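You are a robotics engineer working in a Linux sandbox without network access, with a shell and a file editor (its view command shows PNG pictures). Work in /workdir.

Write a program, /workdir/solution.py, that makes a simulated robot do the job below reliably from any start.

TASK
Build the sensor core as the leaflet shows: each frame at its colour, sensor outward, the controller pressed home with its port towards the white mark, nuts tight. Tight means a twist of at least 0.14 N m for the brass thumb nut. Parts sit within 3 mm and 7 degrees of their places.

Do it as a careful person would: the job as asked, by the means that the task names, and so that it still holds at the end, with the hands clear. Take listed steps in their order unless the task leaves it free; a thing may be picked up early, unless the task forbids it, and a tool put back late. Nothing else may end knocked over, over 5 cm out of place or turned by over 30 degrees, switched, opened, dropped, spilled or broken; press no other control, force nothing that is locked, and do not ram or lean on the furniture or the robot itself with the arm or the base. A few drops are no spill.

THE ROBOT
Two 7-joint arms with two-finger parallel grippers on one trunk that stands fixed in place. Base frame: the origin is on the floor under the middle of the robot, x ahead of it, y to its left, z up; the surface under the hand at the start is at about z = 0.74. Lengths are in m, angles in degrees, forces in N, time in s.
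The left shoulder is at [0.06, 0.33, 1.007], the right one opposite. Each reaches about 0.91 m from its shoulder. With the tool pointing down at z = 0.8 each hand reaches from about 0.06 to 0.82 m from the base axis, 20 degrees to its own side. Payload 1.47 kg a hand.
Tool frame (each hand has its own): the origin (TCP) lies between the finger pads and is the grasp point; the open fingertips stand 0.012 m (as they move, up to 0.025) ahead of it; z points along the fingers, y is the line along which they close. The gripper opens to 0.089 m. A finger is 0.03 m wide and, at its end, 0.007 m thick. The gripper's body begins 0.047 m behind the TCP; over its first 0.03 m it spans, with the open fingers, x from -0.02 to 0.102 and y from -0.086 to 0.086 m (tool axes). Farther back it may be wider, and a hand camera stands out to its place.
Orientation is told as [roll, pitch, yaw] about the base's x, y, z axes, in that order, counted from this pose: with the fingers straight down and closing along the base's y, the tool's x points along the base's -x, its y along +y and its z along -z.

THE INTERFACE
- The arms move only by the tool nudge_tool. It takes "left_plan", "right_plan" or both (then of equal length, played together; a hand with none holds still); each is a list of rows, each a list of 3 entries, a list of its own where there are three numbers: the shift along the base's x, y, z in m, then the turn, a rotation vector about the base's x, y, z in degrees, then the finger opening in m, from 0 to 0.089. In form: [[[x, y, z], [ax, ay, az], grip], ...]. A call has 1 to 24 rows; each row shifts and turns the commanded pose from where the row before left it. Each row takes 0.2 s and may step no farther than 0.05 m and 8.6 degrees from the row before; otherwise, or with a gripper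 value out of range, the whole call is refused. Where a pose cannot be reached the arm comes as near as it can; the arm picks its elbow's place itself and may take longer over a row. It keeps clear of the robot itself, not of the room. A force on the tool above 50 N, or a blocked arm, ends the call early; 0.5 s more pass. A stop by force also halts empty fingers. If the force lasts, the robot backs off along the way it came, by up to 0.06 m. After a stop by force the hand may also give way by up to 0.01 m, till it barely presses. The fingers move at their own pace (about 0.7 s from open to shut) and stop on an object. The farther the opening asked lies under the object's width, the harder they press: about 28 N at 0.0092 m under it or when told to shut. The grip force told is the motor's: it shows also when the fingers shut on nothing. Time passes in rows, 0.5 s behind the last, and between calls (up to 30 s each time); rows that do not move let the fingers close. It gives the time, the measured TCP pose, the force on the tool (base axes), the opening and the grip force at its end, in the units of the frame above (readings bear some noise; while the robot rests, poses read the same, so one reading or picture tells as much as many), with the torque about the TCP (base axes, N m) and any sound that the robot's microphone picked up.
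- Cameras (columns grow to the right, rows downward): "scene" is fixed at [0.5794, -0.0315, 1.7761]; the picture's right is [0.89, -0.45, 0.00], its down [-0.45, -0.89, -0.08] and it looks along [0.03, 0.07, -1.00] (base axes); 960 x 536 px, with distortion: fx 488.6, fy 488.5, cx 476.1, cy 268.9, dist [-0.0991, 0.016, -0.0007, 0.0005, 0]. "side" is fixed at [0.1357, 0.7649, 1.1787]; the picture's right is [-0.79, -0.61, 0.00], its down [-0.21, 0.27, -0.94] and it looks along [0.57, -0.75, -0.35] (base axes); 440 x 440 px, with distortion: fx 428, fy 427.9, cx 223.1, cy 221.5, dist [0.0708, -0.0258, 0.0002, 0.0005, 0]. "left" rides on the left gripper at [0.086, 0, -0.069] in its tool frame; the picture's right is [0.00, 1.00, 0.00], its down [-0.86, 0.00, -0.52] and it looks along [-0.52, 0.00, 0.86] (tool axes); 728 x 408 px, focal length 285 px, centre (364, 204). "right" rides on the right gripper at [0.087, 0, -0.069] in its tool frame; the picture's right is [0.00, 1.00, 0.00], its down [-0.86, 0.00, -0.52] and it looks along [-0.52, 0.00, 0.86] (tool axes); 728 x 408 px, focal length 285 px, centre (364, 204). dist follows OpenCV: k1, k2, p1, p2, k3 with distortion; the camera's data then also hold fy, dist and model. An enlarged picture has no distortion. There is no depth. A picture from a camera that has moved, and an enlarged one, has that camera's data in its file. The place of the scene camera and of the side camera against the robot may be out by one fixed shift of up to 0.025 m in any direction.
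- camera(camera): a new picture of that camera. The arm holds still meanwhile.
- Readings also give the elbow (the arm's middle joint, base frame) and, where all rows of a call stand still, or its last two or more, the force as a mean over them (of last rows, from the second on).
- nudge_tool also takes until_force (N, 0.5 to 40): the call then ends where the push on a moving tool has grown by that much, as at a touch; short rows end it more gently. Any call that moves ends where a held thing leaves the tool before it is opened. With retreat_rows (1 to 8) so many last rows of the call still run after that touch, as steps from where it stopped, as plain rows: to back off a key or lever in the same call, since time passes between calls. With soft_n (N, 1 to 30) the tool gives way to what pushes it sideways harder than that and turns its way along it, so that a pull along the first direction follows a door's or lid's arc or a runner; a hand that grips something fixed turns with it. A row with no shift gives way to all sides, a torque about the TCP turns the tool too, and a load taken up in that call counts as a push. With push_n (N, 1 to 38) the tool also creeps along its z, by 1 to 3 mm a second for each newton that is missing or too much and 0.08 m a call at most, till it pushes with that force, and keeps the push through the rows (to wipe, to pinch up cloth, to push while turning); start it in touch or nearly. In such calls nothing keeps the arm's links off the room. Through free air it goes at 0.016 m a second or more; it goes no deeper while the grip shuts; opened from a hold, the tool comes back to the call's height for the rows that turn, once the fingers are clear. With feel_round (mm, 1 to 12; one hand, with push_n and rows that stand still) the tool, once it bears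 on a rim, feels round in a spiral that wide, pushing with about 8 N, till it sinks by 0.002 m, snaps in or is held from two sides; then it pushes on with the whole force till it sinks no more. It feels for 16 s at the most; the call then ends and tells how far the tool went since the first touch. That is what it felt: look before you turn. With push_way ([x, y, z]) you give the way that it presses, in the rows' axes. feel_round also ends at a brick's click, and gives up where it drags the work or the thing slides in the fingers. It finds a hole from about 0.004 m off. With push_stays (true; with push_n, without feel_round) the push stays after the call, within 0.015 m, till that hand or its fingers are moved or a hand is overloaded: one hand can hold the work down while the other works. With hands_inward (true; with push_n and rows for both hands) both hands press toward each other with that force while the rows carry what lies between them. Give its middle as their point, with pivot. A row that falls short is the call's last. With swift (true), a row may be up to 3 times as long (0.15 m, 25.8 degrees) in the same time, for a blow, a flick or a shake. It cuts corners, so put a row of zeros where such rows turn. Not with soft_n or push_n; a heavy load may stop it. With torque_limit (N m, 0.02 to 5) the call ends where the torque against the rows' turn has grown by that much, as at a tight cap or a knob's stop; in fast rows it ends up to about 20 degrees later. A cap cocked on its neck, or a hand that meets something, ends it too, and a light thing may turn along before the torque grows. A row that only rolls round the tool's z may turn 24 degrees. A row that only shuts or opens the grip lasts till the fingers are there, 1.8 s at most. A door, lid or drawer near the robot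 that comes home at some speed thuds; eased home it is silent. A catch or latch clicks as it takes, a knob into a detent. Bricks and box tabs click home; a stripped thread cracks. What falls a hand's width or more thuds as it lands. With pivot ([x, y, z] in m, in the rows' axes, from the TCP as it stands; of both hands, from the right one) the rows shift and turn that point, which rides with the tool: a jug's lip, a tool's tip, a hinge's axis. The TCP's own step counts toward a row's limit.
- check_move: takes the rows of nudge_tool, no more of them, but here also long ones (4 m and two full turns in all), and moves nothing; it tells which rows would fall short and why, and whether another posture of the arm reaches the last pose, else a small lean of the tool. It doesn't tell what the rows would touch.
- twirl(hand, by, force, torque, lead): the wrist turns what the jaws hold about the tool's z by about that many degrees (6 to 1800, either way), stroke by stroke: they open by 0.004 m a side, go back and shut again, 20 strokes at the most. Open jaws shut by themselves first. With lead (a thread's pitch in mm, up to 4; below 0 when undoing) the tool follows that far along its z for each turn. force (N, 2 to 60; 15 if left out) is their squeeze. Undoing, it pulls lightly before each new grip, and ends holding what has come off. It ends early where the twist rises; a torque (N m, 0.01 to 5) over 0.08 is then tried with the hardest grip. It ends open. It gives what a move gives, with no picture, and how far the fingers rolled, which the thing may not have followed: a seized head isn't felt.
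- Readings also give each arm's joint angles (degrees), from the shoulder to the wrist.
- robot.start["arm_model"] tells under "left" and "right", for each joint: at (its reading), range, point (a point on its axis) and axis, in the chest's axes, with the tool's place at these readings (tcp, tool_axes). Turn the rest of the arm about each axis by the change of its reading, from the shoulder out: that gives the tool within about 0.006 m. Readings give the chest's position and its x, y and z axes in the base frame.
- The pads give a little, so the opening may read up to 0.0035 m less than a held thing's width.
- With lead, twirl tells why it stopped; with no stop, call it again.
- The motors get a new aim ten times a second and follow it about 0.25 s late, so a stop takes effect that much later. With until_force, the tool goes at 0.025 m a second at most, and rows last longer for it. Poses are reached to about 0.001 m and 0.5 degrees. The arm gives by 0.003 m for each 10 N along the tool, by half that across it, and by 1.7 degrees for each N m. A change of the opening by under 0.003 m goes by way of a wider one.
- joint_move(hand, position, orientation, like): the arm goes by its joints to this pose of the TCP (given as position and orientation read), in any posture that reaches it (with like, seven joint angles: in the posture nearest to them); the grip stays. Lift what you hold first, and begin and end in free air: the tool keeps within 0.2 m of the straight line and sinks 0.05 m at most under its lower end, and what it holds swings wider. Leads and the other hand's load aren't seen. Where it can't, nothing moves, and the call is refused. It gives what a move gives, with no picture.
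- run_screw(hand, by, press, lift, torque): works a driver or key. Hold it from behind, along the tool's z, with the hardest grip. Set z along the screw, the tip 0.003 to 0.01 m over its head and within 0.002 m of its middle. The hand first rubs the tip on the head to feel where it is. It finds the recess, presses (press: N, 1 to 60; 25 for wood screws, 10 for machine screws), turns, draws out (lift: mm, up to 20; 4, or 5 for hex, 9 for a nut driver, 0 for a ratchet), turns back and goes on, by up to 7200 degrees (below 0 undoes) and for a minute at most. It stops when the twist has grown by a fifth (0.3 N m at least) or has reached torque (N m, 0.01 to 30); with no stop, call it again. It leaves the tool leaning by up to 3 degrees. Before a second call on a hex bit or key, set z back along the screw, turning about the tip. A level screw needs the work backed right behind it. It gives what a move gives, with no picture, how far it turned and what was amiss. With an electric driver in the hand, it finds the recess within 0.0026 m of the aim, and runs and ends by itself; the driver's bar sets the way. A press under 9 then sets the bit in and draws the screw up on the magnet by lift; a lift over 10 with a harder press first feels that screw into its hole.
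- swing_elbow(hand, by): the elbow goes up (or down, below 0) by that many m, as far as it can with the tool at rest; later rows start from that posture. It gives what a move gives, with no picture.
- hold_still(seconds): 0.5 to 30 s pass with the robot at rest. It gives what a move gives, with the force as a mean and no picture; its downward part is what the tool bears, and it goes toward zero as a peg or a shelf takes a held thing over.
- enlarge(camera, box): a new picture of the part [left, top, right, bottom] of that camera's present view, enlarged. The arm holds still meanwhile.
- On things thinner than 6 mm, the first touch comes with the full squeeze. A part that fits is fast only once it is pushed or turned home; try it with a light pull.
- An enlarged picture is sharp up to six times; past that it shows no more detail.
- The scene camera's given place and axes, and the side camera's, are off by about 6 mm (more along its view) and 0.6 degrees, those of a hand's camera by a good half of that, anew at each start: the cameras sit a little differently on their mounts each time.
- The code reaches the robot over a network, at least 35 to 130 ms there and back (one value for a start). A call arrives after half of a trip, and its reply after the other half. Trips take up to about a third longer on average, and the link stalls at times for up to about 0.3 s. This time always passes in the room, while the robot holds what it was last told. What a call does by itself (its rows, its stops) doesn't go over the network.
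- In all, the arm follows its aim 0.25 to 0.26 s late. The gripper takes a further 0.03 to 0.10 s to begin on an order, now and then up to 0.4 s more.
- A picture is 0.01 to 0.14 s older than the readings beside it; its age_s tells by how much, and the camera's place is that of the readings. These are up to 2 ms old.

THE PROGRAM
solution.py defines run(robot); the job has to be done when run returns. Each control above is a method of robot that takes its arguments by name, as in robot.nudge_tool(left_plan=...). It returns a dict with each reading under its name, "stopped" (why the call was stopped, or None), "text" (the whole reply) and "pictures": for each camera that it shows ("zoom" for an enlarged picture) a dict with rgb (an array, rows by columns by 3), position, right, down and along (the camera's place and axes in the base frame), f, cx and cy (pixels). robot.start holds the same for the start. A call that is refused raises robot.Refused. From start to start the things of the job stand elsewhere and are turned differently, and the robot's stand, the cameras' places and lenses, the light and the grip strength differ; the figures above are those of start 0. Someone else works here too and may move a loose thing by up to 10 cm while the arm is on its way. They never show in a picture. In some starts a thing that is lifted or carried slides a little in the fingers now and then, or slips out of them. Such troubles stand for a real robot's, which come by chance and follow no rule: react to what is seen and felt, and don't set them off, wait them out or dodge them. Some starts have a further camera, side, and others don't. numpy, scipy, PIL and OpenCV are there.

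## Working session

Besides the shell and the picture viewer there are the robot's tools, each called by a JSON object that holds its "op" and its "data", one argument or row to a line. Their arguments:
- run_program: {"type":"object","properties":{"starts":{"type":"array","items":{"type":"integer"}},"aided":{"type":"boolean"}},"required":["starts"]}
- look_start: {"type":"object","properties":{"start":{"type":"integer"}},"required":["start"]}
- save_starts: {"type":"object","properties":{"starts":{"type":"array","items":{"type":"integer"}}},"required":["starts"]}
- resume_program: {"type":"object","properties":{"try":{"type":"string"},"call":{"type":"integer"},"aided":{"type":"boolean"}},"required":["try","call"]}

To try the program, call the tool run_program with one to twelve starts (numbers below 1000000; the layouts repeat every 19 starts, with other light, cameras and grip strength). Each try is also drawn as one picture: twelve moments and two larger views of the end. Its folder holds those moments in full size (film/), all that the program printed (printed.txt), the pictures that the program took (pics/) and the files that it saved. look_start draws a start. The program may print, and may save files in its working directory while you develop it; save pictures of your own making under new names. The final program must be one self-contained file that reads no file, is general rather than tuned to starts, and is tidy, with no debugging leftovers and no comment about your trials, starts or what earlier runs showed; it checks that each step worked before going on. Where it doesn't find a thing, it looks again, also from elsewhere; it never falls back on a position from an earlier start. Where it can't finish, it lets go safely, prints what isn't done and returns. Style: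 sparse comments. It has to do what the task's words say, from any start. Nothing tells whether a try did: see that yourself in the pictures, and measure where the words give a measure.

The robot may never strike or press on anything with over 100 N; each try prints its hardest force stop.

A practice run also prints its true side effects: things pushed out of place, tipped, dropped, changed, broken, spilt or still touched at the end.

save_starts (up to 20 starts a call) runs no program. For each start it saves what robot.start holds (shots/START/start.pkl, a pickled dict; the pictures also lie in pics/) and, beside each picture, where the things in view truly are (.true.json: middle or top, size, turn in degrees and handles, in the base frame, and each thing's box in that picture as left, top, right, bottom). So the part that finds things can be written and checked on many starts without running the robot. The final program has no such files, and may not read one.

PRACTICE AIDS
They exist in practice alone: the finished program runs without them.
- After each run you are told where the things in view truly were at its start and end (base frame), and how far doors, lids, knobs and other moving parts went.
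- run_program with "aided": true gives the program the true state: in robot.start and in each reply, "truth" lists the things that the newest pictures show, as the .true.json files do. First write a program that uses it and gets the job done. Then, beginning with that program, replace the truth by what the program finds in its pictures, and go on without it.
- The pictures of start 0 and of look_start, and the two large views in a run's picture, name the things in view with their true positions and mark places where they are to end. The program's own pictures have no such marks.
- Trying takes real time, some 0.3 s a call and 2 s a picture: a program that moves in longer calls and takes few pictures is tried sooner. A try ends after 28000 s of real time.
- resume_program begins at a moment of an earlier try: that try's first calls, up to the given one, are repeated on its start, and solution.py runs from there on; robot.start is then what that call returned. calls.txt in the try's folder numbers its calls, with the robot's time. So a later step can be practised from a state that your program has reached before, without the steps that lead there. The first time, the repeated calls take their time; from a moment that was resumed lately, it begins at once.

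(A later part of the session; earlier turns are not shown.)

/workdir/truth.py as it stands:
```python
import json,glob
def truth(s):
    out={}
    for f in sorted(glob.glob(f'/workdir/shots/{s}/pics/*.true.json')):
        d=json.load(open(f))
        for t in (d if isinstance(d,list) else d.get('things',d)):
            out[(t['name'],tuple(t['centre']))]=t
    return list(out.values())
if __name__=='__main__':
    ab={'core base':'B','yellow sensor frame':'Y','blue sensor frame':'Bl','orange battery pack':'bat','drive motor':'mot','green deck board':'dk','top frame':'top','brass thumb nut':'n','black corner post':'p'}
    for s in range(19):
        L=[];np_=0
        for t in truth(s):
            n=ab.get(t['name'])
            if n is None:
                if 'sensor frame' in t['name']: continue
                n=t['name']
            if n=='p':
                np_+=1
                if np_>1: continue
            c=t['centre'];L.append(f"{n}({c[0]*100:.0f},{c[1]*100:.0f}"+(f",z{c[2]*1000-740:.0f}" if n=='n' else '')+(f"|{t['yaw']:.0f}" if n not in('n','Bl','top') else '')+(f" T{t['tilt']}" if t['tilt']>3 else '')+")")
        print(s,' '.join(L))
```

```bash
cd /workdir && ls runs | tail -20; for d in runs/024*; do echo $d; grep -h "EXP top\|EXP twirl\|EXP down" $d/log.txt | cut -c1-220 | head -30; done
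```

```text
022_start35
022_start4
022_start5
022_start7
023_start0
023_start13
023_start16
023_start21
023_start29
023_start3
023_start30
023_start31
023_start35
023_start4
023_start5
023_start7
024_start12
024_start16
024_start21
024_start35
runs/024_start12
647 #462 EXP down 2175 0.198
740 #507 EXP top 0.12 0 turned -59.9 f [-4.1 -2.2 13.4] [0.90 -8.4 14.7] tq 0.16 [4.7 -4.1 6.6] 0.3 
861 #559 EXP twirl (556.7,112.1,869.0|-133.5 t179.4) 900  [55.5 46.0 -22.1 69.2 17.1 67.3 166.7]
929 #562 EXP twirl (556.8,111.7,863.9|46.2 t179.1) 900  [34.1 46.4 12.4 67.1 -10.0 68.4 0.40]
965 #565 EXP twirl (557.5,111.8,865.4|44.8 t179.4) 354 the twist at the wrist rose to the torque asked for [33.9 46.2 12.5 67.1 -9.7 68.2 1.6]
973 #572 EXP down 2154 0
1032 #609 EXP top 0.12 0.008 turned -59.8 f [-4.7 -4.7 12.6] [0.20 0.00 10.6] tq 0 [3.0 0.40 6.9] 6.8 
1271 #755 EXP down 2167 0
1341 #791 EXP top 0.12 0.004 turned -33.6 f [-5.1 3.1 15.3] [-1.3 -0.10 2.9] tq 0.03 [0.26 -3.1 7.7] 2.8 stopped in row 12 (left hand):
1357 #798 EXP top 0.15 0.004 turned -56.6 f [-5.6 2.5 16.5] [0.10 -0.90 0.50] tq 0 [1.9 -2.8 7.8] 2.8 stopped in row 20 (left hand):
1366 #803 EXP top 0.18 0.004 turned -3.8 f [-6.8 2.3 16.8] [0.00 -0.30 0.50] tq 0 [0.66 -1.2 7.6] 3.1 stopped in row 3 (left hand): 
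1379 #808 EXP top 0.21 0.004 turned -59.7 f [-5.8 1.7 17.3] [-0.30 -2.7 14.2] tq 0.1 [2.4 -3.0 7.6] 2.4 
1507 #859 EXP twirl (442.6,43.9,868.5|-43.6 t179.7) 900  [24.2 8.8 12.9 123.9 -2.6 47.3 -4.9]
1567 #862 EXP twirl (442.5,44.3,863.9|-44.2 t179.1) 900  [20.0 9.0 17.1 124.8 -3.9 45.8 -4.5]
1603 #865 EXP twirl (442.0,44.2,864.9|9.9 t179.5) 358 the twist at the wrist rose to the torque asked for [23.9 9.0 13.3 124.2 -3.4 46.7 49.3]
1612 #873 EXP down 2158 0
1687 #907 EXP top 0.12 0.012 turned -59.9 f [-7.5 6.0 17.2] [-2.6 -2.0 14.2] tq 0.11 [1.4 -4.4 7.3] 11.9 
runs/024_start16
660 #475 EXP down 2178 0
752 #527 EXP top 0.12 0 turned -51 f [-5.8 -5.0 16.8] [0.40 0.70 0.30] tq 0 [3.4 -1.0 8.3] 0 stopped in row 19 (right hand)
769 #534 EXP top 0.15 0 turned -60.1 f [-5.5 -3.3 14.3] [1.2 -4.2 13.8] tq 0.07 [3.3 -1.5 8.3] 0 
892 #583 EXP twirl (433.4,-78.3,866.6|40.9 t179.3) 900  [19.4 4.4 15.0 129.6 -2.5 46.2 -4.8]
952 #587 EXP twirl (433.1,-78.7,862.5|40.7 t179.5) 900  [17.5 4.5 16.8 130.4 -2.3 44.9 -4.9]
988 #591 EXP twirl (433.0,-78.5,864.4|38.5 t179.3) 344 the twist at the wrist rose to the torque asked for [17.4 4.6 17.0 130.0 -2.9 45.6 -2.1]
998 #600 EXP down 2144 0
1085 #650 EXP top 0.12 0.008 turned -0.675 f [-7.2 -4.3 18.3] [0.10 -0.10 1.6] tq -0.01 [0.60 0.70 8.4] 6.9 stopped in row 2 (right hand):
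1099 #656 EXP top 0.15 0.008 turned -60.1 f [-7.3 -4.5 19.1] [1.8 -3.0 14.2] tq 0.09 [3.5 1.3 8.6] 7.5 
1285 #787 EXP down 2172 0.521
1364 #836 EXP top 0.12 0.004 turned -8.09 f [-8.7 -4.4 17.0] [-0.40 -1.00 1.2] tq 0.04 [1.2 -1.4 5.3] 3.8 stopped in row 4 (right hand):
1376 #841 EXP top 0.15 0.004 turned -59.6 f [-8.7 -1.5 19.8] [-2.5 -3.7 16.7] tq 0.13 [4.0 -0.75 5.5] 0.8 
1500 #897 EXP twirl (563.1,-93.9,868.1|-141.1 t179.5) 900  [40.8 23.1 -17.8 104.7 9.2 53.4 159.9]
1561 #901 EXP twirl (563.4,-92.9,861.6|-141.1 t179.3) 900  [39.3 23.2 -15.8 105.6 7.9 51.5 161.0]
1597 #904 EXP twirl (563.4,-94.2,862.3|-91.0 t179.9) 332 the twist at the wrist rose to the torque asked for [38.2 23.4 -14.7 104.8 7.2 52.7 111.3]
1608 #911 EXP down 2132 0
1695 #956 EXP top 0.12 0.012 turned -60.1 f [-6.0 -2.7 12.0] [0.50 0.30 11.2] tq 0.02 [1.8 -0.30 8.8] 11.8 
runs/024_start21
652 #473 EXP down 2174 0.503
745 #523 EXP top 0.12 0 turned -57.4 f [-4.3 -2.2 11.8] [-0.30 -0.10 0.80] tq -0.02 [3.5 -3.2 8.6] 0.1 stopped in row 20 (right hand)
760 #529 EXP top 0.15 0 turned -60.2 f [-2.2 -2.1 12.1] [0.80 -4.3 11.1] tq 0.08 [3.1 -3.0 8.4] 0.1 
1403 #811 EXP twirl (543.9,133.1,868.5|-130.5 t179.8) 900  [56.2 47.6 -20.8 66.2 16.5 68.8 166.2]
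1472 #816 EXP twirl (542.9,133.7,861.1|49.5 t179.8) 900  [35.7 47.1 13.3 66.5 -10.2 67.6 -0.80]
1509 #820 EXP twirl (543.1,134.5,862.9|48.1 t179.5) 354 the twist at the wrist rose to the torque asked for [36.1 47.7 13.0 65.2 -10.2 68.7 0.60]
1519 #828 EXP down 2154 0
1623 #888 EXP top 0.12 0.008 turned -59.8 f [-1.00 -5.1 10.2] [2.4 0.40 10.0] tq -0.04 [2.9 0.90 9.2] 6.6 
1869 #1052 EXP down 3003 0
runs/024_start35
590 #455 EXP down 2175 0.433
683 #501 EXP top 0.12 0 turned -60 f [-5.1 -3.3 15.2] [-0.30 -3.9 13.3] tq 0.1 [2.5 -0.90 8.4] 0 
807 #551 EXP twirl (434.4,-80.1,867.5|42.1 t179.0) 900  [18.7 3.7 15.0 130.7 -1.00 44.8 -7.8]
869 #558 EXP twirl (433.9,-79.6,864.9|42.1 t179.6) 900  [17.0 4.7 17.1 129.6 -2.4 46.1 -6.4]
905 #561 EXP twirl (433.9,-79.9,864.4|42.7 t179.5) 344 the twist at the wrist rose to the torque asked for [17.0 4.5 17.1 130.1 -2.5 45.5 -6.9]
915 #569 EXP down 2144 0
1008 #624 EXP top 0.12 0.008 turned -6.95 f [-6.3 -5.1 17.2] [-0.10 0.10 0.00] tq -0.01 [0.90 -0.50 7.3] 7.4 stopped in row 4 (right hand):
1023 #630 EXP top 0.15 0.008 turned -59.8 f [-5.6 -5.7 17.4] [2.9 -3.9 14.7] tq 0.06 [3.9 0.70 7.3] 7.1 
1205 #760 EXP down 2169 1.67
1299 #810 EXP top 0.12 0.004 turned -26.9 f [-6.6 -3.1 16.3] [-1.6 -0.30 0.20] tq 0.02 [3.8 0.36 6.0] 4.1 stopped in row 11 (right hand)
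1311 #815 EXP top 0.15 0.004 turned -60.2 f [-6.1 -4.3 17.0] [0.40 -1.5 14.0] tq 0.1 [3.4 1.5 5.9] 3.5 
1428 #864 EXP twirl (561.1,-96.6,867.7|-141.2 t179.5) 900  [40.7 22.8 -17.8 105.2 9.2 53.5 159.9]
1494 #868 EXP twirl (560.7,-96.3,860.2|-44.5 t179.6) 799  [28.7 22.3 -3.9 106.1 1.4 51.6 68.6]
1533 #872 EXP twirl (561.1,-97.4,861.2|-90.5 t179.7) 432 the twist at the wrist rose to the torque asked for [42.6 23.5 -19.7 105.7 9.4 52.5 109.2]
1546 #883 EXP down 2131 0
1632 #925 EXP top 0.12 0.012 turned -59.9 f [-5.3 -2.7 14.1] [-0.40 -1.2 12.6] tq -0.03 [3.0 -0.30 9.7] 11.7 
```

```bash
cd /workdir && cat slips.py; python3 slips.py 018 019 020 021 023 024 2>&1 | cut -c1-250; cat sc.py; cat s3.py
```

```text
import glob,re,sys
for d in sorted(sum((glob.glob(f'runs/{r}_start*') for r in sys.argv[1:]),[])):
    try: L=open(d+'/log.txt').read().split('\n')
    except: continue
    out=[]
    for i,l in enumerate(L):
        m=re.search(r'TROUBLE the (.*) slipped',l)
        if m and 'DROPPED' not in L[i-1]:
            j=i
            while j>0 and ' gripped ' not in L[j]: j-=1
            loc=[x for x in L[i+1:i+40] if ' located ' in x and m[1] in x][:3]
            best=''
            for x in loc:
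                mm=re.search(r'located <[a-z ]*\((\S+),(\S+),(\S+)\|\S+?( t\S+)?\) s(\S+)>',x)
                if mm and float(mm[5])>.55: best=f'z{float(mm[3]):.0f}{mm[4] or ""}'; break
            out.append(f"{m[1]}@{int(l.split()[0])-int(L[j].split()[0])}s {best or '??'}")
    n=sum(' lifted ' in l for l in L)
    print(d[5:],n,'|','; '.join(out))
018_start0 27 | post@6s z748 t0.6; nut@9s z741 t0.7
018_start1 20 | post@5s z742 t0.3
018_start12 19 | nut@5s ??
018_start14 19 | 
018_start15 19 | 
018_start16 22 | 
018_start2 33 | 
018_start4 18 | 
018_start6 19 | 
018_start7 19 | 
018_start8 29 | nut@5s z741 t1.9
018_start9 28 | nut@4s z749 t2.1
019_start0 21 | post@6s z740 t0.1
019_start1 13 | blue frame@3s z795 t55.0
019_start10 12 | 
019_start11 10 | 
019_start13 20 | green frame@4s z745 t179.6; green frame@9s ??
019_start2 9 | 
019_start3 8 | post@7s z749 t89.7
019_start4 19 | 
019_start5 1 | 
019_start6 22 | 
019_start7 4 | post@6s z748 t89.6
019_start8 8 | 
020_start0 2 | 
020_start1 3 | base@3s ??
020_start10 2 | 
020_start3 5 | 
020_start4 1 | 
020_start5 5 | motor@12s ??
020_start6 5 | 
020_start8 5 | 
021_start20 24 | motor@7s z758 t90.2; deck@5s z740 t0.7; nut@4s z740 t1.9
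021_start21 23 | battery@4s z756 t179.2; motor@4s z740 t0.9; controller@12s ??
021_start22 17 | 
021_start24 13 | yellow frame@2s z781 t91.2
021_start28 21 | nut@10s z753 t179.1
021_start29 18 | 
021_start30 4 | controller@6s ??
021_start31 23 | controller@8s z753 t173.0; controller@9s z752 t173.8; controller@6s z740 t0.9
021_start32 19 | red frame@1s z786 t91.3
021_start35 16 | motor@4s z740 t0.4; motor@7s z740 t0.4
021_start36 19 | battery@1s z740 t2.5
021_start37 18 | 
023_start0 8 | blue frame@2s z786 t92.0; blue frame@3s z786 t91.9
023_start13 9 | 
023_start16 7 | 
023_start21 7 | 
023_start29 9 | 
023_start3 14 | controller@12s z753 t173.0
023_start30 0 | 
023_start31 7 | post@6s z740 t0.3
023_start35 0 | 
023_start4 8 | 
023_start5 2 | 
023_start7 10 | 
024_start12 11 | 
024_start16 9 | 
024_start21 17 | nut@7s z752 t91.8; nut@4s z754 t176.6
024_start35 9 | 
POS = {0: [0.3783, -0.1016, 1.0829], 1: [0.3774, -0.2674, 1.0797], 2: [0.4326, -0.1648, 1.0305], 3: [0.4464, -0.1217, 0.9914], 4: [0.3786, -0.1, 1.0736], 5: [0.4907, -0.0722, 0.9842], 6: [0.4316, -0.2712, 1.0768], 7: [0.4094, -0.216, 1.033], 8: [0.4382, -0.1489, 1.0552], 9: [0.4347, -0.1597, 1.0672], 10: [0.4216, -0.1912, 1.0773], 11: [0.4203, -0.1941, 1.015], 12: [0.4048, -0.2242, 1.0818], 13: [0.4411, -0.1397, 1.0079], 14: [0.4561, -0.0787, 0.9839], 15: [0.4406, -0.142, 1.0468], 16: [0.354, -0.2979, 1.0928], 17: [0.447, -0.1198, 0.9979], 18: [0.4138, -0.2074, 1.0508]}

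def scenario(b, steps, PLAN):
    n = min(POS, key=lambda n: norm(np.array(POS[n]) - b.robot.start["right_position"]))
    idx, drops = PLAN[n]
    note("scenario", n)
    _D["limit"] = PLAN.get("limit", 2700)
    lift0 = b.lift
    def lift(arm, height=0.025):
        lift0(arm, height)
        todo = drops.get(arm.load.kind.name.split()[0])
        spec = todo.pop(0) if todo else None
        if spec:
            up, far = spec
            top = b.above_all(arm, arm.aim)
            top = lifted(arm.aim, (top - arm.aim)[2, 3] * (1 if up == "core" else up))
            rows = arm.rows(arm.aim, arm.line(arm.aim, top, 0.02))
            if up == "core":
                arm.play(rows); b.check_hold(arm)
                goal = shifted(arm.aim, (apply(b.core.T, np.r_[far, 0] * MM) - arm.load.middle) * (1, 1, 0))
                b.travel(arm, goal)
                rows = arm.rows(arm.aim, [arm.aim])
            elif far:
                arm.play(rows); b.check_hold(arm)
                way = unit((b.core.middle - arm.load.middle) * (1, 1, 0))
                rows = arm.rows(arm.aim, arm.line(arm.aim, shifted(arm.aim, way * (far + 0.07)), 0.035))
            for r in rows[-3 if far else -2:]: r[2] = arm.pinch.width * MM + 0.005
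            arm.play(rows)
            b.robot.hold_still(seconds=1)
            arm.fingers(0)
            note("DROPPED", spec, arm.gap)
            b.check_hold(arm)
    b.lift = lift
    return n, [steps[i] for i in idx]
POS = {0: [0.3783, -0.1016, 1.0829], 1: [0.3774, -0.2674, 1.0797], 2: [0.4326, -0.1648, 1.0305], 3: [0.4464, -0.1217, 0.9914], 4: [0.3786, -0.1, 1.0736], 5: [0.4907, -0.0722, 0.9842], 6: [0.4316, -0.2712, 1.0768], 7: [0.4094, -0.216, 1.033], 8: [0.4382, -0.1489, 1.0552], 9: [0.4347, -0.1597, 1.0672], 10: [0.4216, -0.1912, 1.0773], 11: [0.4203, -0.1941, 1.015], 12: [0.4048, -0.2242, 1.0818], 13: [0.4411, -0.1397, 1.0079], 14: [0.4561, -0.0787, 0.9839], 15: [0.4406, -0.142, 1.0468], 16: [0.354, -0.2979, 1.0928], 17: [0.447, -0.1198, 0.9979], 18: [0.4138, -0.2074, 1.0508]}

def scenario(b, steps, PLAN):
    n = min(POS, key=lambda n: norm(np.array(POS[n]) - b.robot.start["right_position"]))
    idx, drops = PLAN[n]
    note("scenario", n)
    _D["limit"] = PLAN.get("limit", 2700)
    lift0 = b.lift
    def lift(arm, height=0.025):
        lift0(arm, height)
        todo = drops.get(arm.load.kind.name.split()[0])
        spec = todo.pop(0) if todo else None
        if spec:
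            up, far = spec
            top = b.above_all(arm, arm.aim)
            top = lifted(arm.aim, (top - arm.aim)[2, 3] * (1 if up == "core" else up))
            rows = arm.rows(arm.aim, arm.line(arm.aim, top, 0.02))
            if up == "core":
                arm.play(rows); b.check_hold(arm)
                goal = shifted(arm.aim, (apply(b.core.T, np.r_[far, 0] * MM) - arm.load.middle) * (1, 1, 0))
                b.travel(arm, goal)
                rows = arm.rows(arm.aim, [arm.aim])
            elif far:
                arm.play(rows); b.check_hold(arm)
                way = unit((b.core.middle - arm.load.middle) * (1, 1, 0))
                rows = arm.rows(arm.aim, arm.line(arm.aim, shifted(arm.aim, way * (far + 0.07)), 0.035))
            for r in rows[-3 if far else -2:]: r[2] = arm.pinch.width * MM + 0.005
            arm.play(rows)
            b.robot.hold_still(seconds=1)
            arm.fingers(0)
            note("DROPPED", spec, arm.gap)
            b.check_hold(arm)
    b.lift = lift
    return n, [steps[i] for i in idx]

def experiment(b, arm, step, runs):
    nut, arm.load = arm.load, None
    nut.T = b.home(step)
    place = (nut.T @ inv(arm.held))[:3, 3] + EZ * 0.001
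    def tq(n):
        out = []
        for _ in range(n):
            arm.call("hold_still", seconds=0.5); out.append(arm.read("torque")[2])
        return np.array(out)
    def ready(dz):
        arm.fingers(0.034)
        T = tool(place + EZ * dz * MM, heading(place - arm.shoulder) + arm.side * 180 + 50)
        arm.move(T); arm.settle(T); arm.fingers(0)
        return split(arm.T)[1]
    def roll(dz):
        y0 = ready(dz); seen = []
        f0 = arm.force
        for _ in range(6):
            arm.play([[[0, 0, 0], [0, 0, -4], 0]] * 3); seen.append(arm.read("torque")[2])
        note("EXP roll dz", dz, "gap", arm.gap * 1e3, "grip", arm.read("grip_force"), "f", f0, arm.force, "tq", np.array(seen), "hold", tq(6), "turned", wrap(split(arm.T)[1] - y0))
    def limit(v, rate=3):
        y0 = ready(0)
        why = arm.play([[[0, 0, 0], [0, 0, -rate], 0]] * 24, torque_limit=v)
        note("EXP limit", v, rate, "turned", wrap(split(arm.T)[1] - y0), "tq", arm.read("torque")[2], tq(3), why)
    total = 0
    for k in range(5):
        why = arm.call("twirl", hand=arm.name, by=900, force=15, lead=1, torque=TIGHT)["stopped"] or ""
        total += arm.readings.get("fingers rolled") or 0
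        note("EXP twirl", arm.T, arm.readings.get("fingers rolled"), why)
        arm.aim = arm.T
        if k == 1:
            roll(0); limit(0.12)
        if why or total > 2700:
            break
        arm.fingers(0.034); arm.settle(tool(place, split(arm.T)[1]))
    limit(0.15); roll(0); roll(-2); roll(2)
    for v in (0.15, 0.18, 0.22, 0.3): limit(v)
    limit(0.18, 8)
    b.withdraw(arm, 0.034)

P4 = [4, 5, 6, 7]
def only(b, steps):
    C = "core"
    n, left = scenario(b, steps, {
        "limit": 3000,
        16: (P4 + [12, 13], {}), 10: (P4 + [12, 13], {}), 2: (P4 + [12, 13], {}), 12: (P4 + [12, 13], {}),
        11: ([0, 1, 2, 3], dict(battery=[(C, (10, 5))], motor=[(C, (-10, 10))], deck=[(C, (5, -8))], controller=[(C, (4, 6))])),
        5: ([0, 1, 2, 3], dict(battery=[(C, (-30, 20))], motor=[(C, (35, -20))], deck=[(C, (-25, 25))], controller=[(C, (-15, 25))])),
        3: ([0, 1, 2, 3, 4, 5], dict(controller=[(C, (-8, -3))], post=[(C, (10, 20)), None, (C, (-30, 25))])),
        4: (P4 + [8, 9], dict(blue=[(1, 0)], green=[(1, 0.1)])),
        0: (P4 + [8, 9], dict(blue=[(1, 0.12)], green=[(1, 0)])),
        13: (P4 + [8, 9], dict(blue=[(1, 0.05)], green=[(C, (20, 20))])),
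        7: (P4 + [12, 13], dict(top=[(C, (12, -10))], nut=[(C, (45, 0))])),
    })
    if n in (16, 10, 2, 12):
        b.tighten = lambda arm, step, runs: experiment(b, arm, step, runs)
    return left
```

```bash
cd /workdir && cat t43.py dev.py ed.py lint.py; grep -h " stop " runs/024*/log.txt | sed 's/^[0-9]* #[0-9]* //; s/\[.*//; s/row [0-9]*/row N/' | sort | uniq -c | sort -rn | head -20; grep -h "twirl" runs/02[134]*/log.txt | sed 's/.*) [-0-9.e+]* [-0-9.e+]* //; s/.*) [-0-9.e+]* //; s/\[.*//; s/0\.[0-9]*/X/g' | sort | uniq -c | sort -rn | head
```

```text
from dev import *
from dev import _f
vs=[]
for k in (1,25):
    tiles=pickle.load(open(f'runs/021_start30/k{k:03d}_overview.pkl','rb'))['tiles'];vs.append(stitched(tiles,camera_pose(tiles[0])))
t=time.time();print(list(traces(*vs,CONTROLLER.shape.radius)),time.time()-t)
for f in sorted(glob.glob('runs/021_start30/k02[0-9]_wide.pkl')):
    views,things,world=load(f)
    b=Bench.__new__(Bench);b.things=world;b.core=world[0]
    th=next(t for t in world if t.kind is CONTROLLER);th.T=pose(p=(.424,.057,.75))
    t=time.time();print(f,views[0].project(th.middle),_f(b.landings(th,views[0])[:4]),time.time()-t)
import glob,pickle,inspect,time
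for f in sorted(glob.glob('/workdir/src/[a-y]_*.py')): exec(compile(open(f).read(),f,'exec'))
exec(open('/workdir/dbg.py').read())
def note(*w): print(*map(_f,w))
def snap(*a): pass
np.set_printoptions(suppress=True,linewidth=170,precision=3)
def given(pic,off=0):
    u,_,vt=np.linalg.svd(np.array([pic['right'],pic['down'],pic['along']]).T)
    return pose(u@vt,np.array(pic['position'])-off)
def draw(view,items,crop=True,scale=1,hiders=(),size=None):
    im=(255*(view.rgb[...,::-1]/255.)**.7).astype(np.uint8);us=[]
    for sh,T in items:
        _,u,n,_=view.outline(sh,T,hiders);us.append(u)
    U=np.vstack(us) if us else np.zeros((0,2))
    x0=y0=0
    if crop and len(U):
        x0,y0=np.maximum(U.min(0)-25,0).astype(int);x1,y1=(U.max(0)+25).astype(int);im=im[y0:y1,x0:x1]
    if size: scale=min(size[0]/im.shape[1],size[1]/im.shape[0])
    im=cv2.resize(im,None,fx=scale,fy=scale,interpolation=cv2.INTER_CUBIC)
    for p in U: cv2.circle(im,tuple((((p-[x0,y0])*scale-.5)*16).astype(int)),16,(255,0,255),-1,cv2.LINE_AA,4)
    return im
def tile(ims,out,cols):
    h=max(i.shape[0] for i in ims);w=max(i.shape[1] for i in ims)
    M=np.zeros((((len(ims)+cols-1)//cols)*h,cols*w,3),np.uint8)
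    for k,i in enumerate(ims): M[(k//cols)*h:(k//cols)*h+i.shape[0],(k%cols)*w:(k%cols)*w+i.shape[1]]=i
    cv2.imwrite(out,M)
def show(T): return f"{np.round(T[:3,3]*1e3,2)} yaw {heading(T[:3,0]):.2f} z {np.round(T[:3,2],3)}"
def dims(builder,sets,free,reaches=(1.2,.8,.5,.4,.3),**fixed):
    """sets: list of [T,views,play]; fits named dimensions"""
    par={k:v.default for k,v in inspect.signature(builder).parameters.items()};par.update(fixed);p0=dict(par)
    for reach in np.array(reaches)*MM:
        sh=builder(**par);D=[(builder(**{**par,k:par[k]+1e-4}).table[:,:3]-sh.table[:,:3])/1e-4 for k in free]
        rows=[];ns=len(sets)
        for i,(T,views,play) in enumerate(sets):
            for v in views:
                P,N,o,w=v.match(sh,T,reach);loc=apply(inv(T),P)
                ix=((loc[:,None]-sh.table[None,:,:3])**2).sum(-1).argmin(1)
                J=np.zeros((len(P),6*ns));J[:,6*i:6*i+6]=twist_rows(P,N,T[:3,3],np.eye(3))
                rows.append(np.c_[J,np.array([((d[ix]@T[:3,:3].T)*N).sum(1) for d in D]).T,o,w])
        rows=np.vstack(rows)
        st=np.r_[np.concatenate([1/(np.array(s[2],float)*[MM,MM,MM,1,1,1])**2 for s in sets]),np.ones(len(free))*.25]
        x=robust_solve(rows[:,:-2],rows[:,-2],rows[:,-1],reach,st,np.r_[np.zeros(6*ns),[par[k]-p0[k] for k in free]])
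        for i,s in enumerate(sets): s[0]=twisted(s[0],x[6*i:6*i+6],s[0][:3,3],np.eye(3))
        for k,d in zip(free,x[6*ns:]): par[k]+=d
    print(builder.__name__,{k:round(float(par[k]),2) for k in free})
    return builder(**par),par
def V(d): return View(d,d['camera'].copy())
def multi(pairs,views,reaches=(5,3,2,1.2,.8,.5)):
    """mount calibration from several level things"""
    n=len(pairs);st=1/np.array([0.02,0.02,0.002,0.5,0.5,10]*n+[.005]*3+[.6]*3)**2
    g=[v.camera for v in views];x=np.zeros(6*n+6);now=[T for _,T in pairs]
    for reach in np.array(reaches)*MM:
        rows=[]
        for i,(sh,T) in enumerate(pairs):
            for v in views:
                P,N,o,w=v.match(sh,now[i],reach,[(pairs[j][0],now[j]) for j in range(n) if j!=i])
                J=np.zeros((len(P),6*n));J[:,6*i:6*i+6]=twist_rows(P,N,T[:3,3],np.eye(3))
                rows.append(np.c_[J,-twist_rows(P,N,v.eye,v.camera[:3,:3]),o,w])
        rows=np.vstack(rows);x=x+robust_solve(rows[:,:-2],rows[:,-2],rows[:,-1],reach,st,x)
        now=[twisted(T,x[6*i:6*i+6],T[:3,3],np.eye(3)) for i,(_,T) in enumerate(pairs)];m=pose(rot(x[-3:]),x[-6:-3])
        for v,c in zip(views,g): v.camera=c@m
    return m,now
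from truth import truth
def scene_view(s):
    p=pickle.load(open(f'/workdir/shots/{s}/start.pkl','rb'))['pictures']['scene']
    K=np.array([[p['f'],0,p['cx']-.5],[0,p.get('fy',p['f']),p['cy']-.5],[0,0,1]])
    K2=np.array([[2*p['f'],0,2*p['cx']-.5],[0,2*p['f'],2*p['cy']-.5],[0,0,1]]);h,w=p['rgb'].shape[:2]
    m=cv2.initUndistortRectifyMap(K,np.array(p.get('dist',[0]*5),float),None,K2,(2*w,2*h),cv2.CV_32FC1)
    return View(dict(rgb=cv2.remap(p['rgb'],*m,cv2.INTER_CUBIC),f=2*p['f'],cx=2*p['cx'],cy=2*p['cy']),given(p))
def true_pose(t):
    c=np.array(t['centre'])*1e3;n=t['name']
    if 'sensor' in n: return n.split()[0],at(*c,t['yaw'])@pose(rot(EX*90))
    k={'core base':'base','black corner post':'post','orange battery pack':'battery','drive motor':'motor','green deck board':'deck','top frame':'top','brass thumb nut':'nut'}[n]
    return k,at(c[0],c[1],t['foot_top_z'][0]*1e3,t['yaw'])
def load(path):
    """views, things, world of a snap"""
    d=pickle.load(open(path,'rb'));views=[]
    for v in d['views']:
        hid=[]
        for solids,T in v['hiders']:
            s=Shape();s.solids=solids;hid.append((s,T))
        views.append(View(dict(rgb=cv2.imdecode(v['jpg'],1),f=v['f'],cx=v['cx'],cy=v['cy']),v['camera'],hid))
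    K={k.name:k for k in [BASE,BATTERY,MOTOR,DECK,CONTROLLER,POSTS,TOP,NUT,STAND,RACK,*FRAMES.values()]}
    return views,[Thing(K[n],T) for n,T in d['things']],[Thing(K[n],T,0.6,m,s) for n,T,s,m in d['world']]
import json
def pic(path):
    d=json.load(open(path.replace('.png','.json')));d['rgb']=cv2.imread(path)[...,::-1].copy()
    return View(d,given(d))
def anchor(view,shape,T,hiders=()):
    """corrects a view's camera so that the shape is at T"""
    _,P,_,_=None,None,None,None
    mid=apply(T,shape.middle)
    f=sweep(shape,[turned(T,EZ*a,mid) for a in(-2,0,2)],[view],grid(.03,.0015),.0015,hiders,keep=3)
    s,P=max((fit(shape,P,[view],(9,9,9,2,2,2),hiders=hiders,reaches=(2.5,1.6,1,.6,.4,.3)) for _,P in f),key=lambda f:f[0])
    view.camera=T@inv(P)@view.camera
    return s
def ortho(view,T,x0,x1,y0,y1,z,ppm=12):
    x,y=np.meshgrid(np.arange(x0,x1,1/ppm),np.arange(y1,y0,-1/ppm))
    u=view.project(apply(T,np.stack([x,y,np.full_like(x,z)],-1)*MM))
    im=cv2.remap(view.rgb,(u-.5).astype(np.float32),None,cv2.INTER_CUBIC)
    im=(255*(im[...,::-1]/255.)**.55).astype(np.uint8)
    for a in range(int(np.ceil(x0/5))*5,int(x1),5):
        c=int((a-x0)*ppm);cv2.line(im,(c,0),(c,8),(0,255,255));cv2.putText(im,str(a),(c-8,20),0,.35,(0,255,255))
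    for a in range(int(np.ceil(y0/5))*5,int(y1),5):
        c=int((y1-a)*ppm);cv2.line(im,(0,c),(8,c),(0,255,255));cv2.putText(im,str(a),(10,c+4),0,.35,(0,255,255))
    return im
def sub(path, a, b):
    s=open(path).read(); assert s.count(a)==1, (path,a,s.count(a)); open(path,'w').write(s.replace(a,b))
import ast,builtins,sys
src=open('solution.py').read();tree=ast.parse(src)
defined=set(dir(builtins))
for n in ast.walk(tree):
    if isinstance(n,(ast.FunctionDef,ast.ClassDef)): defined.add(n.name)
    elif isinstance(n,ast.Name) and isinstance(n.ctx,ast.Store): defined.add(n.id)
    elif isinstance(n,ast.arg): defined.add(n.arg)
    elif isinstance(n,ast.alias): defined.add((n.asname or n.name).split('.')[0])
    elif isinstance(n,ast.ExceptHandler) and n.name: defined.add(n.name)
import symtable
def walk(t,top):
    for s in t.get_symbols():
        if s.is_global() and s.is_referenced() and s.get_name() not in top: print('undefined',s.get_name(),'in',t.get_name())
    for c in t.get_children(): walk(c,top)
t=symtable.symtable(src,'s','exec');top={s.get_name() for s in t.get_symbols() if s.is_assigned() or s.is_imported() or s.is_namespace()}|set(dir(builtins))
walk(t,top)
used={n.id for n in ast.walk(tree) if isinstance(n,ast.Name) and isinstance(n.ctx,ast.Load)}|{n.attr for n in ast.walk(tree) if isinstance(n,ast.Attribute)}
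print('unused',[n for n in top-set(dir(builtins))|{n.name for n in ast.walk(tree) if isinstance(n,ast.FunctionDef)} if n not in used and n not in('run','__init__','__getattr__')])
     48 stop right stopped in row N (right hand): the torque grew by the amount asked; the commanded pose is now the measured one 
     24 stop right stopped in row N (right hand): the force on the tool changed by as much as was asked; the commanded pose now lies on the row's line, as far along as the tool got 
      8 stop left stopped in row N (left hand): the force on the tool changed by as much as was asked; the commanded pose now lies on the row's line, as far along as the tool got 
      5 stop left stopped in row N (left hand): the torque grew by the amount asked; the commanded pose is now the measured one 
      5 stop left stopped in row N (left hand): the held thing left the tool; the commanded pose is now the measured one 
      1 stop right stopped in row N (right hand): the held thing left the tool; the commanded pose is now the measured one 
    163 
     31 the twist at the wrist rose to the torque asked for
      7 the twist at the wrist rose to the torque asked for 
      1 the grip shut on nothing
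      1 it turns too hard, or the strokes slip, at about X N m
```

```bash
cd /workdir && grep -h "EXP side" runs/024_start16/log.txt runs/024_start35/log.txt runs/024_start21/log.txt | cut -c1-170 | awk '$6==3 && $7==0' | head -60; cat pz2.py
```

```text
666 #480 EXP side 0.13 3 0 grip [20.1] turned -11.7 f [0.20 0.20 -0.30] [0.50 -0.50 0.40] tq -0.04 [-0.55 -0.12 0.59] True
670 #484 EXP side 0.15 3 0 grip [19.9] turned -2 f [0.10 0.50 -0.40] [-1.00 0.10 0.20] tq 0 [-0.05 0.38 0.49] True
680 #488 EXP side 0.17 3 0 grip [20.0] turned -59.8 f [-0.60 -0.10 -0.40] [-0.80 0.40 0.30] tq 0.13 [-0.25 0.58 0.39] False
1004 #604 EXP side 0.13 3 0 grip [20.0] turned -9.37 f [-0.20 -0.50 -0.40] [1.2 0.70 0.00] tq -0.11 [0.50 -0.10 0.42] True
1010 #609 EXP side 0.15 3 0 grip [19.9] turned -13 f [0.40 -3.2 1.2] [0.30 0.70 0.80] tq -0.06 [0.60 0.30 0.12] True
1022 #615 EXP side 0.17 3 0 grip [20.0] turned -59.8 f [0.20 0.00 0.20] [1.4 -3.2 -0.10] tq 0.06 [0.00 0.00 -0.18] False
1292 #795 EXP side 0.13 3 0 grip [19.9] turned -6.39 f [0.90 -0.30 0.20] [0.80 -0.40 -0.70] tq -0.03 [-0.29 -0.65 -0.85] True
1306 #801 EXP side 0.15 3 0 grip [20.1] turned -59.8 f [-0.10 0.00 0.40] [0.30 -2.8 1.4] tq 0.1 [0.71 -1.2 0.55] False
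1616 #917 EXP side 0.13 3 0 grip [19.7] turned -18 f [2.4 -0.90 -0.40] [0.90 -1.1 0.60] tq -0.08 [0.00 -0.50 -0.35] True
1627 #921 EXP side 0.15 3 0 grip [19.9] turned -60 f [0.40 0.30 1.3] [0.20 0.50 0.30] tq 0.03 [0.30 0.30 -0.25] False
595 #460 EXP side 0.13 3 0 grip [23.8] turned -4.97 f [0.40 -0.80 0.00] [0.30 1.00 0.40] tq -0.07 [-0.47 0.30 0.17] True
604 #464 EXP side 0.15 3 0 grip [24.4] turned -52.6 f [0.20 0.00 0.30] [-0.10 2.1 -0.30] tq -0.09 [-0.47 0.30 0.17] True
617 #469 EXP side 0.17 3 0 grip [24.1] turned -60 f [-1.3 0.20 0.20] [0.40 0.70 -0.70] tq 0.08 [0.43 0.40 0.37] False
922 #573 EXP side 0.13 3 0 grip [24.1] turned -30.5 f [-2.5 0.50 1.3] [-1.6 0.70 0.10] tq -0.07 [-0.10 0.10 0.08] True
928 #580 EXP side 0.15 3 0 grip [23.8] turned -2.75 f [-1.5 0.40 0.00] [-1.1 1.4 -0.60] tq -0.04 [-0.60 -0.10 0.18] True
938 #584 EXP side 0.17 3 0 grip [24.2] turned -53.9 f [-0.20 0.80 0.00] [0.60 0.60 0.50] tq -0.07 [-0.30 -0.20 0.18] True
950 #590 EXP side 0.19 3 0 grip [23.8] turned -59.7 f [-2.0 0.10 -0.20] [0.30 -0.70 0.40] tq 0.12 [0.60 -0.20 0.48] False
1211 #765 EXP side 0.13 3 0 grip [23.7] turned -10.5 f [0.20 -0.60 -0.30] [-0.60 0.80 1.1] tq -0.05 [-0.02 -0.04 0.30] True
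1218 #769 EXP side 0.15 3 0 grip [24.3] turned -30.5 f [0.30 -0.50 0.60] [-0.30 -0.40 -0.70] tq -0.04 [-0.02 -0.14 0.30] True
1228 #776 EXP side 0.17 3 0 grip [23.6] turned -33 f [-1.1 0.30 -0.40] [-0.70 2.1 1.1] tq -0.04 [0.78 -0.04 -0.30] True
1239 #781 EXP side 0.19 3 0 grip [24.1] turned -59.9 f [-0.20 0.90 0.00] [0.40 -3.6 -0.30] tq 0.15 [0.38 -0.64 0.70] False
1550 #887 EXP side 0.13 3 0 grip [24.3] turned -5.63 f [0.20 -0.10 -0.50] [0.70 -0.20 0.60] tq -0.07 [0.70 -0.60 -0.05] True
1556 #892 EXP side 0.15 3 0 grip [24.9] turned -10.5 f [1.6 -1.7 0.50] [0.70 -1.8 0.80] tq -0.12 [0.70 -0.60 0.05] True
1566 #896 EXP side 0.17 3 0 grip [23.7] turned -59.7 f [1.1 -0.40 0.70] [-0.40 -0.70 -0.10] tq 0.04 [1.0 -0.60 0.15] False
658 #480 EXP side 0.13 3 0 grip [28.2] turned -2.15 f [2.2 -0.30 -0.30] [-0.20 -1.3 0.70] tq -0.09 [0.12 -0.36 0.24] True
663 #485 EXP side 0.15 3 0 grip [28.7] turned -2.35 f [0.50 0.30 -0.30] [0.50 0.60 0.10] tq -0.11 [0.62 -0.56 0.24] True
668 #489 EXP side 0.17 3 0 grip [28.0] turned -4.45 f [0.10 -0.10 0.20] [0.10 -0.40 -0.80] tq -0.05 [0.72 -0.16 0.14] True
677 #493 EXP side 0.19 3 0 grip [28.2] turned -59.7 f [0.90 -0.60 -0.40] [0.60 -2.4 1.4] tq 0.1 [1.2 -0.36 0.04] False
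1528 #837 EXP side 0.13 3 0 grip [27.7] turned -12.9 f [-1.9 1.5 0.40] [-1.9 -0.60 -0.60] tq -0.04 [0.20 1.1 -0.13] True
1534 #842 EXP side 0.15 3 0 grip [28.0] turned -13.5 f [0.30 0.00 0.80] [-0.30 -0.60 0.90] tq -0.06 [-1.1 -0.10 0.37] True
1540 #846 EXP side 0.17 3 0 grip [27.9] turned -19.1 f [0.20 0.00 0.40] [0.90 -0.70 -0.10] tq -0.08 [-1.8 -0.40 0.47] True
1550 #851 EXP side 0.19 3 0 grip [27.9] turned -60 f [0.20 0.20 0.00] [-0.60 1.1 -0.30] tq 0.09 [-0.30 1.3 0.27] False
1876 #1057 EXP side 0.13 3 0 grip [22.3] turned -5.24 f [-2.3 0.20 4.1] [-0.10 0.10 1.2] tq -0.02 [-0.10 -0.81 2.3] True
1885 #1062 EXP side 0.15 3 0 grip [23.1] turned -60.1 f [-0.40 0.50 3.1] [-0.70 -1.3 4.6] tq 0.01 [-0.20 -1.1 2.1] False
import sys, ast
run, a, b = sys.argv[1], int(sys.argv[2]), int(sys.argv[3])
for line in open(f"runs/{run}/poses.txt"):
    n, k, r, kw = eval(line, {"array": lambda x: x, "np": __import__("numpy")})
    if a <= n <= b:
        h = "left" if "left_plan" in kw or kw.get("hand") == "left" else "right"
        plan = kw.get(h + "_plan")
        s = ""
        if plan: s = f"rows {len(plan)} sum {[round(sum(p[0][i] for p in plan)*1e3,1) for i in range(3)]} grip {plan[-1][2]*1e3:.1f} " + str({k: v for k, v in kw.items() if 'plan' not in k})
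        print(n, k, h, r["time"], [round(v*1e3,1) for v in r[h+"_position"]], r[h+"_orientation"], "F", r[h+"_ft_force"], "gap", round(r[h+"_finger_gap"]*1e3,1), s, (r["stopped"] or "")[:20])
```

```bash
cd /workdir && for s in 0 31 5 13 7 30 4; do echo "== $s"; grep -h "scenario\|DROPPED\|TROUBLE\|located\|====" runs/023_start$s/log.txt | sed 's/ from .*//' | cut -c1-120 | awk '{k=$3" "$4" "$5; if (k!=p) print; p=k}' | tail -n +2 | head -24; done
```

```text
== 0
131 #74 [real 317 cpu 36] ==== step post
149 #87 located <post (661.1,-102.6,748.1|0.2 t0.1) s0.80> 0.83
209 #130 [real 504 cpu 40] ==== step post
226 #144 located <post (661.1,-151.2,748.3|-0.0) s0.83> 0.83
279 #187 [real 669 cpu 44] ==== step post
297 #201 located <post (660.7,-199.2,747.9|0.1) s0.88> 0.83
356 #243 [real 852 cpu 48] ==== step post
374 #257 located <post (660.8,-247.1,748.3|-0.0 t0.1) s0.92> 0.87
426 #296 [real 1019 cpu 51] ==== step blue frame
447 #310 located <blue frame (609.7,243.7,786.5|10.8 t91.1) s0.82> 0.69
467 #321 TROUBLE the blue frame slipped out of the fingers
490 #336 located <blue frame (603.6,251.8,778.8|-168.4 t77.1) s0.33> 0.29
528 #349 TROUBLE the blue frame slipped out of the fingers
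551 #364 located <blue frame (605.0,248.5,787.0|9.5 t101.5) s0.00> 0.37
610 #384 DROPPED [1 0.12] 0
610 #384 TROUBLE the blue frame slipped out of the fingers
636 #399 located <blue frame (541.6,128.5,855.0|-176.0 t73.8) s0.20> 0.2
694 #417 TROUBLE the blue frame cannot be gripped where it lies
737 #426 located <blue frame (549.7,145.4,781.8|3.7 t96.2) s0.68> 0.67
737 #426 TROUBLE the blue frame cannot be gripped where it lies
780 #435 located <blue frame (549.6,145.3,781.7|3.8 t96.5) s0.69> 0.67
780 #435 TROUBLE the blue frame cannot be gripped where it lies
825 #444 located <blue frame (549.6,145.1,781.8|3.6 t95.8) s0.74> 0.7
825 #444 TROUBLE the blue frame cannot be gripped where it lies
== 31
138 #74 [real 340 cpu 39] ==== step post
156 #87 located <post (611.2,-153.1,748.0|-0.0 t0.2) s0.85> 0.76
207 #130 [real 515 cpu 43] ==== step post
224 #144 located <post (611.4,-201.0,747.4|-0.1 t0.2) s0.89> 0.8
273 #185 [real 682 cpu 47] ==== step post
291 #199 located <post (611.2,-249.1,747.8|0.2 t0.2) s0.86> 0.78
340 #238 [real 857 cpu 50] ==== step post
357 #252 located <post (611.5,-296.7,748.0|0.2 t0.1) s0.88> 0.81
374 #263 TROUBLE the post slipped out of the fingers
389 #279 located <post (553.7,-99.6,740.2|83.8 t0.3) s0.89> 0.85
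439 #320 [real 1112 cpu 58] ==== step top frame
458 #335 located <top frame (718.0,251.8,740.2|69.5 t0.2) s0.70> 0.87
482 #349 DROPPED [core [12 -10]] 0.0001
482 #349 TROUBLE the top frame slipped out of the fingers
506 #364 located <top frame (543.9,68.9,740.7|111.5 t1.4) s0.23> 0.11
713 #441 TROUBLE the top frame is nowhere to be seen
== 5
122 #75 [real 307 cpu 38] ==== step battery
144 #89 located <battery (698.3,-25.0,739.6|131.7 t4.3) s0.76> 0.64
172 #104 DROPPED [core [-30 20]] 0
172 #104 TROUBLE the battery slipped out of the fingers
193 #120 located <battery (387.8,203.2,761.3|129.4 t89.2) s0.65> 0.73
210 #125 TROUBLE the fingers met something beside the battery
224 #135 located <battery (385.1,206.0,761.4|131.2 t89.0) s0.65> 0.8
244 #142 TROUBLE the fingers met something beside the battery
259 #152 located <battery (385.0,206.0,761.6|131.1 t88.9) s0.65> 0.8
279 #159 TROUBLE the fingers met something beside the battery
295 #169 located <battery (385.3,206.7,761.3|-48.6 t89.1) s0.64> 0.8
314 #175 TROUBLE the fingers met something beside the battery
331 #185 located <battery (385.6,206.5,761.1|-48.7 t89.0) s0.64> 0.79
352 #192 TROUBLE the fingers met something beside the battery
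367 #202 located <battery (385.4,206.7,761.8|-48.5 t89.0) s0.64> 0.79
388 #209 TROUBLE the fingers met something beside the battery
403 #219 located <battery (385.8,207.1,762.2|-48.2 t89.1) s0.64> 0.79
424 #226 TROUBLE the fingers met something beside the battery
439 #236 located <battery (386.0,207.6,760.7|-48.2 t89.3) s0.65> 0.8
458 #243 TROUBLE the fingers met something beside the battery
473 #253 located <battery (386.1,207.5,761.4|-48.0 t89.2) s0.65> 0.81
492 #260 TROUBLE the fingers met something beside the battery
507 #270 located <battery (386.2,207.9,761.8|132.2 t89.3) s0.64> 0.79
525 #277 TROUBLE the fingers met something beside the battery
== 13
100 #60 [real 253 cpu 37] ==== step post
120 #73 located <post (578.4,-123.8,747.2|4.6 t0.1) s0.88> 0.83
171 #113 [real 419 cpu 42] ==== step post
188 #127 located <post (582.9,-171.5,747.5|4.2 t0.1) s0.87> 0.81
247 #174 [real 602 cpu 45] ==== step post
267 #188 located <post (586.3,-219.3,747.4|4.1 t0.1) s0.91> 0.85
319 #228 [real 771 cpu 49] ==== step post
337 #242 located <post (589.7,-267.1,747.5|4.1 t0.2) s0.92> 0.86
391 #284 [real 947 cpu 52] ==== step blue frame
410 #298 located <blue frame (509.0,233.6,785.3|5.8 t91.3) s0.77> 0.61
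432 #312 DROPPED [1 0.05] 0
432 #312 TROUBLE the blue frame slipped out of the fingers
450 #327 located <blue frame (529.7,160.3,744.6|3.1 t178.8) s0.88> 0.79
613 #419 [real 1433 cpu 89] ==== step green frame
631 #433 located <green frame (504.6,277.0,785.2|6.1 t91.1) s0.78> 0.63
651 #448 DROPPED [core [20 20]] 0
651 #448 TROUBLE the green frame slipped out of the fingers
674 #463 located <green frame (497.8,40.5,770.7|-129.3 t25.9) s0.75> 0.57
== 7
131 #74 [real 316 cpu 37] ==== step post
149 #87 located <post (660.6,-203.1,747.6|-0.1 t0.2) s0.86> 0.77
205 #134 [real 503 cpu 41] ==== step post
223 #148 located <post (660.8,-251.0,747.3|0.2 t0.1) s0.88> 0.8
277 #194 [real 678 cpu 45] ==== step post
294 #208 located <post (660.6,-298.9,747.8|0.6 t0.2) s0.86> 0.78
343 #249 [real 858 cpu 49] ==== step post
361 #263 located <post (660.5,-347.2,747.9|0.1 t0.2) s0.88> 0.81
411 #303 [real 1037 cpu 52] ==== step top frame
431 #317 located <top frame (734.7,246.1,741.1|65.5 t0.3) s0.73> 0.78
458 #331 DROPPED [core [12 -10]] 0
458 #331 TROUBLE the top frame slipped out of the fingers
480 #346 located <top frame (570.9,-22.6,792.3|68.2 t40.8) s0.38> 0.33
632 #423 [real 1563 cpu 110] ==== step nut
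650 #437 located <nut (484.8,-215.3,740.5|2.0 t1.6) s0.87> 0.78
677 #453 DROPPED [core [45 0]] 0.0001
677 #453 TROUBLE the nut slipped out of the fingers
696 #468 located <nut (558.9,-40.3,835.7|-1.2 t2.3) s0.89> 0.81
== 30
  File "solution.py", line 2443, in scenario
== 4
99 #60 [real 250 cpu 36] ==== step post
118 #73 located <post (619.6,-77.4,748.2|1.1 t0.1) s0.79> 0.76
168 #113 [real 412 cpu 40] ==== step post
185 #127 located <post (620.6,-125.2,748.7|1.1 t0.2) s0.85> 0.76
235 #167 [real 574 cpu 43] ==== step post
255 #181 located <post (621.5,-173.1,748.0|1.4 t0.1) s0.84> 0.77
306 #221 [real 741 cpu 47] ==== step post
324 #235 located <post (622.8,-221.3,747.8|1.4 t0.1) s0.89> 0.82
373 #274 [real 898 cpu 51] ==== step blue frame
393 #289 located <blue frame (524.6,237.0,786.4|-28.1 t91.4) s0.84> 0.72
414 #302 DROPPED [1 0] 0.0003
414 #302 TROUBLE the blue frame slipped out of the fingers
437 #317 located <blue frame (545.7,276.4,759.0|64.8 t124.1) s0.00> 0.53
542 #373 [real 1268 cpu 91] ==== step green frame
563 #387 located <green frame (545.4,275.5,786.3|-28.5 t91.2) s0.85> 0.75
582 #401 DROPPED [1 0.1] 0
582 #401 TROUBLE the green frame slipped out of the fingers
604 #416 located <green frame (574.6,99.1,747.9|-74.6 t171.9) s0.85> 0.75
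```

```bash
cd /workdir && ls runs/023_start0 | grep -v pkl | tail -22 | head -12; ls runs/023_start31 | grep jpg | tail -12; python3 - <<'E'
import cv2,glob,numpy as np
a=sorted(glob.glob('runs/023_start0/k*_close.jpg'))
b=sorted(glob.glob('runs/023_start31/k*_close.jpg'))
c=sorted(glob.glob('runs/023_start7/k*_close.jpg'))
print(a,b,c)
ims=[cv2.imread(a[-1]),cv2.imread(b[6])]
cv2.imwrite('v/a.jpg',cv2.resize(np.vstack(ims),None,fx=.8,fy=.8,interpolation=cv2.INTER_AREA))
E
```

```text
k054_close.jpg
k055_wide.jpg
k056_close.jpg
k057_wide.jpg
k058_close.jpg
k059_wide.jpg
k060_close.jpg
k061_wide.jpg
k062_close.jpg
k063_wide.jpg
k064_close.jpg
k065_wide.jpg
k034_confirm.jpg
k036_wide.jpg
k037_close.jpg
k038_pick.jpg
k040_wide.jpg
k041_close.jpg
k042_close.jpg
k043_close.jpg
k044_wide.jpg
k045_close.jpg
k047_wide.jpg
k049_wide.jpg
['runs/023_start0/k009_close.jpg', 'runs/023_start0/k015_close.jpg', 'runs/023_start0/k021_close.jpg', 'runs/023_start0/k027_close.jpg', 'runs/023_start0/k033_close.jpg', 'runs/023_start0/k037_close.jpg', 'runs/023_start0/k038_close.jpg', 'runs/023_start0/k042_close.jpg', 'runs/023_start0/k043_close.jpg', 'runs/023_start0/k044_close.jpg', 'runs/023_start0/k048_close.jpg', 'runs/023_start0/k049_close.jpg', 'runs/023_start0/k050_close.jpg', 'runs/023_start0/k054_close.jpg', 'runs/023_start0/k056_close.jpg', 'runs/023_start0/k058_close.jpg', 'runs/023_start0/k060_close.jpg', 'runs/023_start0/k062_close.jpg', 'runs/023_start0/k064_close.jpg', 'runs/023_start0/k066_close.jpg', 'runs/023_start0/k068_close.jpg', 'runs/023_start0/k070_close.jpg'] ['runs/023_start31/k009_close.jpg', 'runs/023_start31/k015_close.jpg', 'runs/023_start31/k021_close.jpg', 'runs/023_start31/k027_close.jpg', 'runs/023_start31/k031_close.jpg', 'runs/023_start31/k037_close.jpg',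 'runs/023_start31/k041_close.jpg', 'runs/023_start31/k042_close.jpg', 'runs/023_start31/k043_close.jpg', 'runs/023_start31/k045_close.jpg'] ['runs/023_start7/k009_close.jpg', 'runs/023_start7/k015_close.jpg', 'runs/023_start7/k021_close.jpg', 'runs/023_start7/k027_close.jpg', 'runs/023_start7/k033_close.jpg', 'runs/023_start7/k037_close.jpg', 'runs/023_start7/k038_close.jpg', 'runs/023_start7/k042_close.jpg', 'runs/023_start7/k048_close.jpg', 'runs/023_start7/k052_close.jpg']
```

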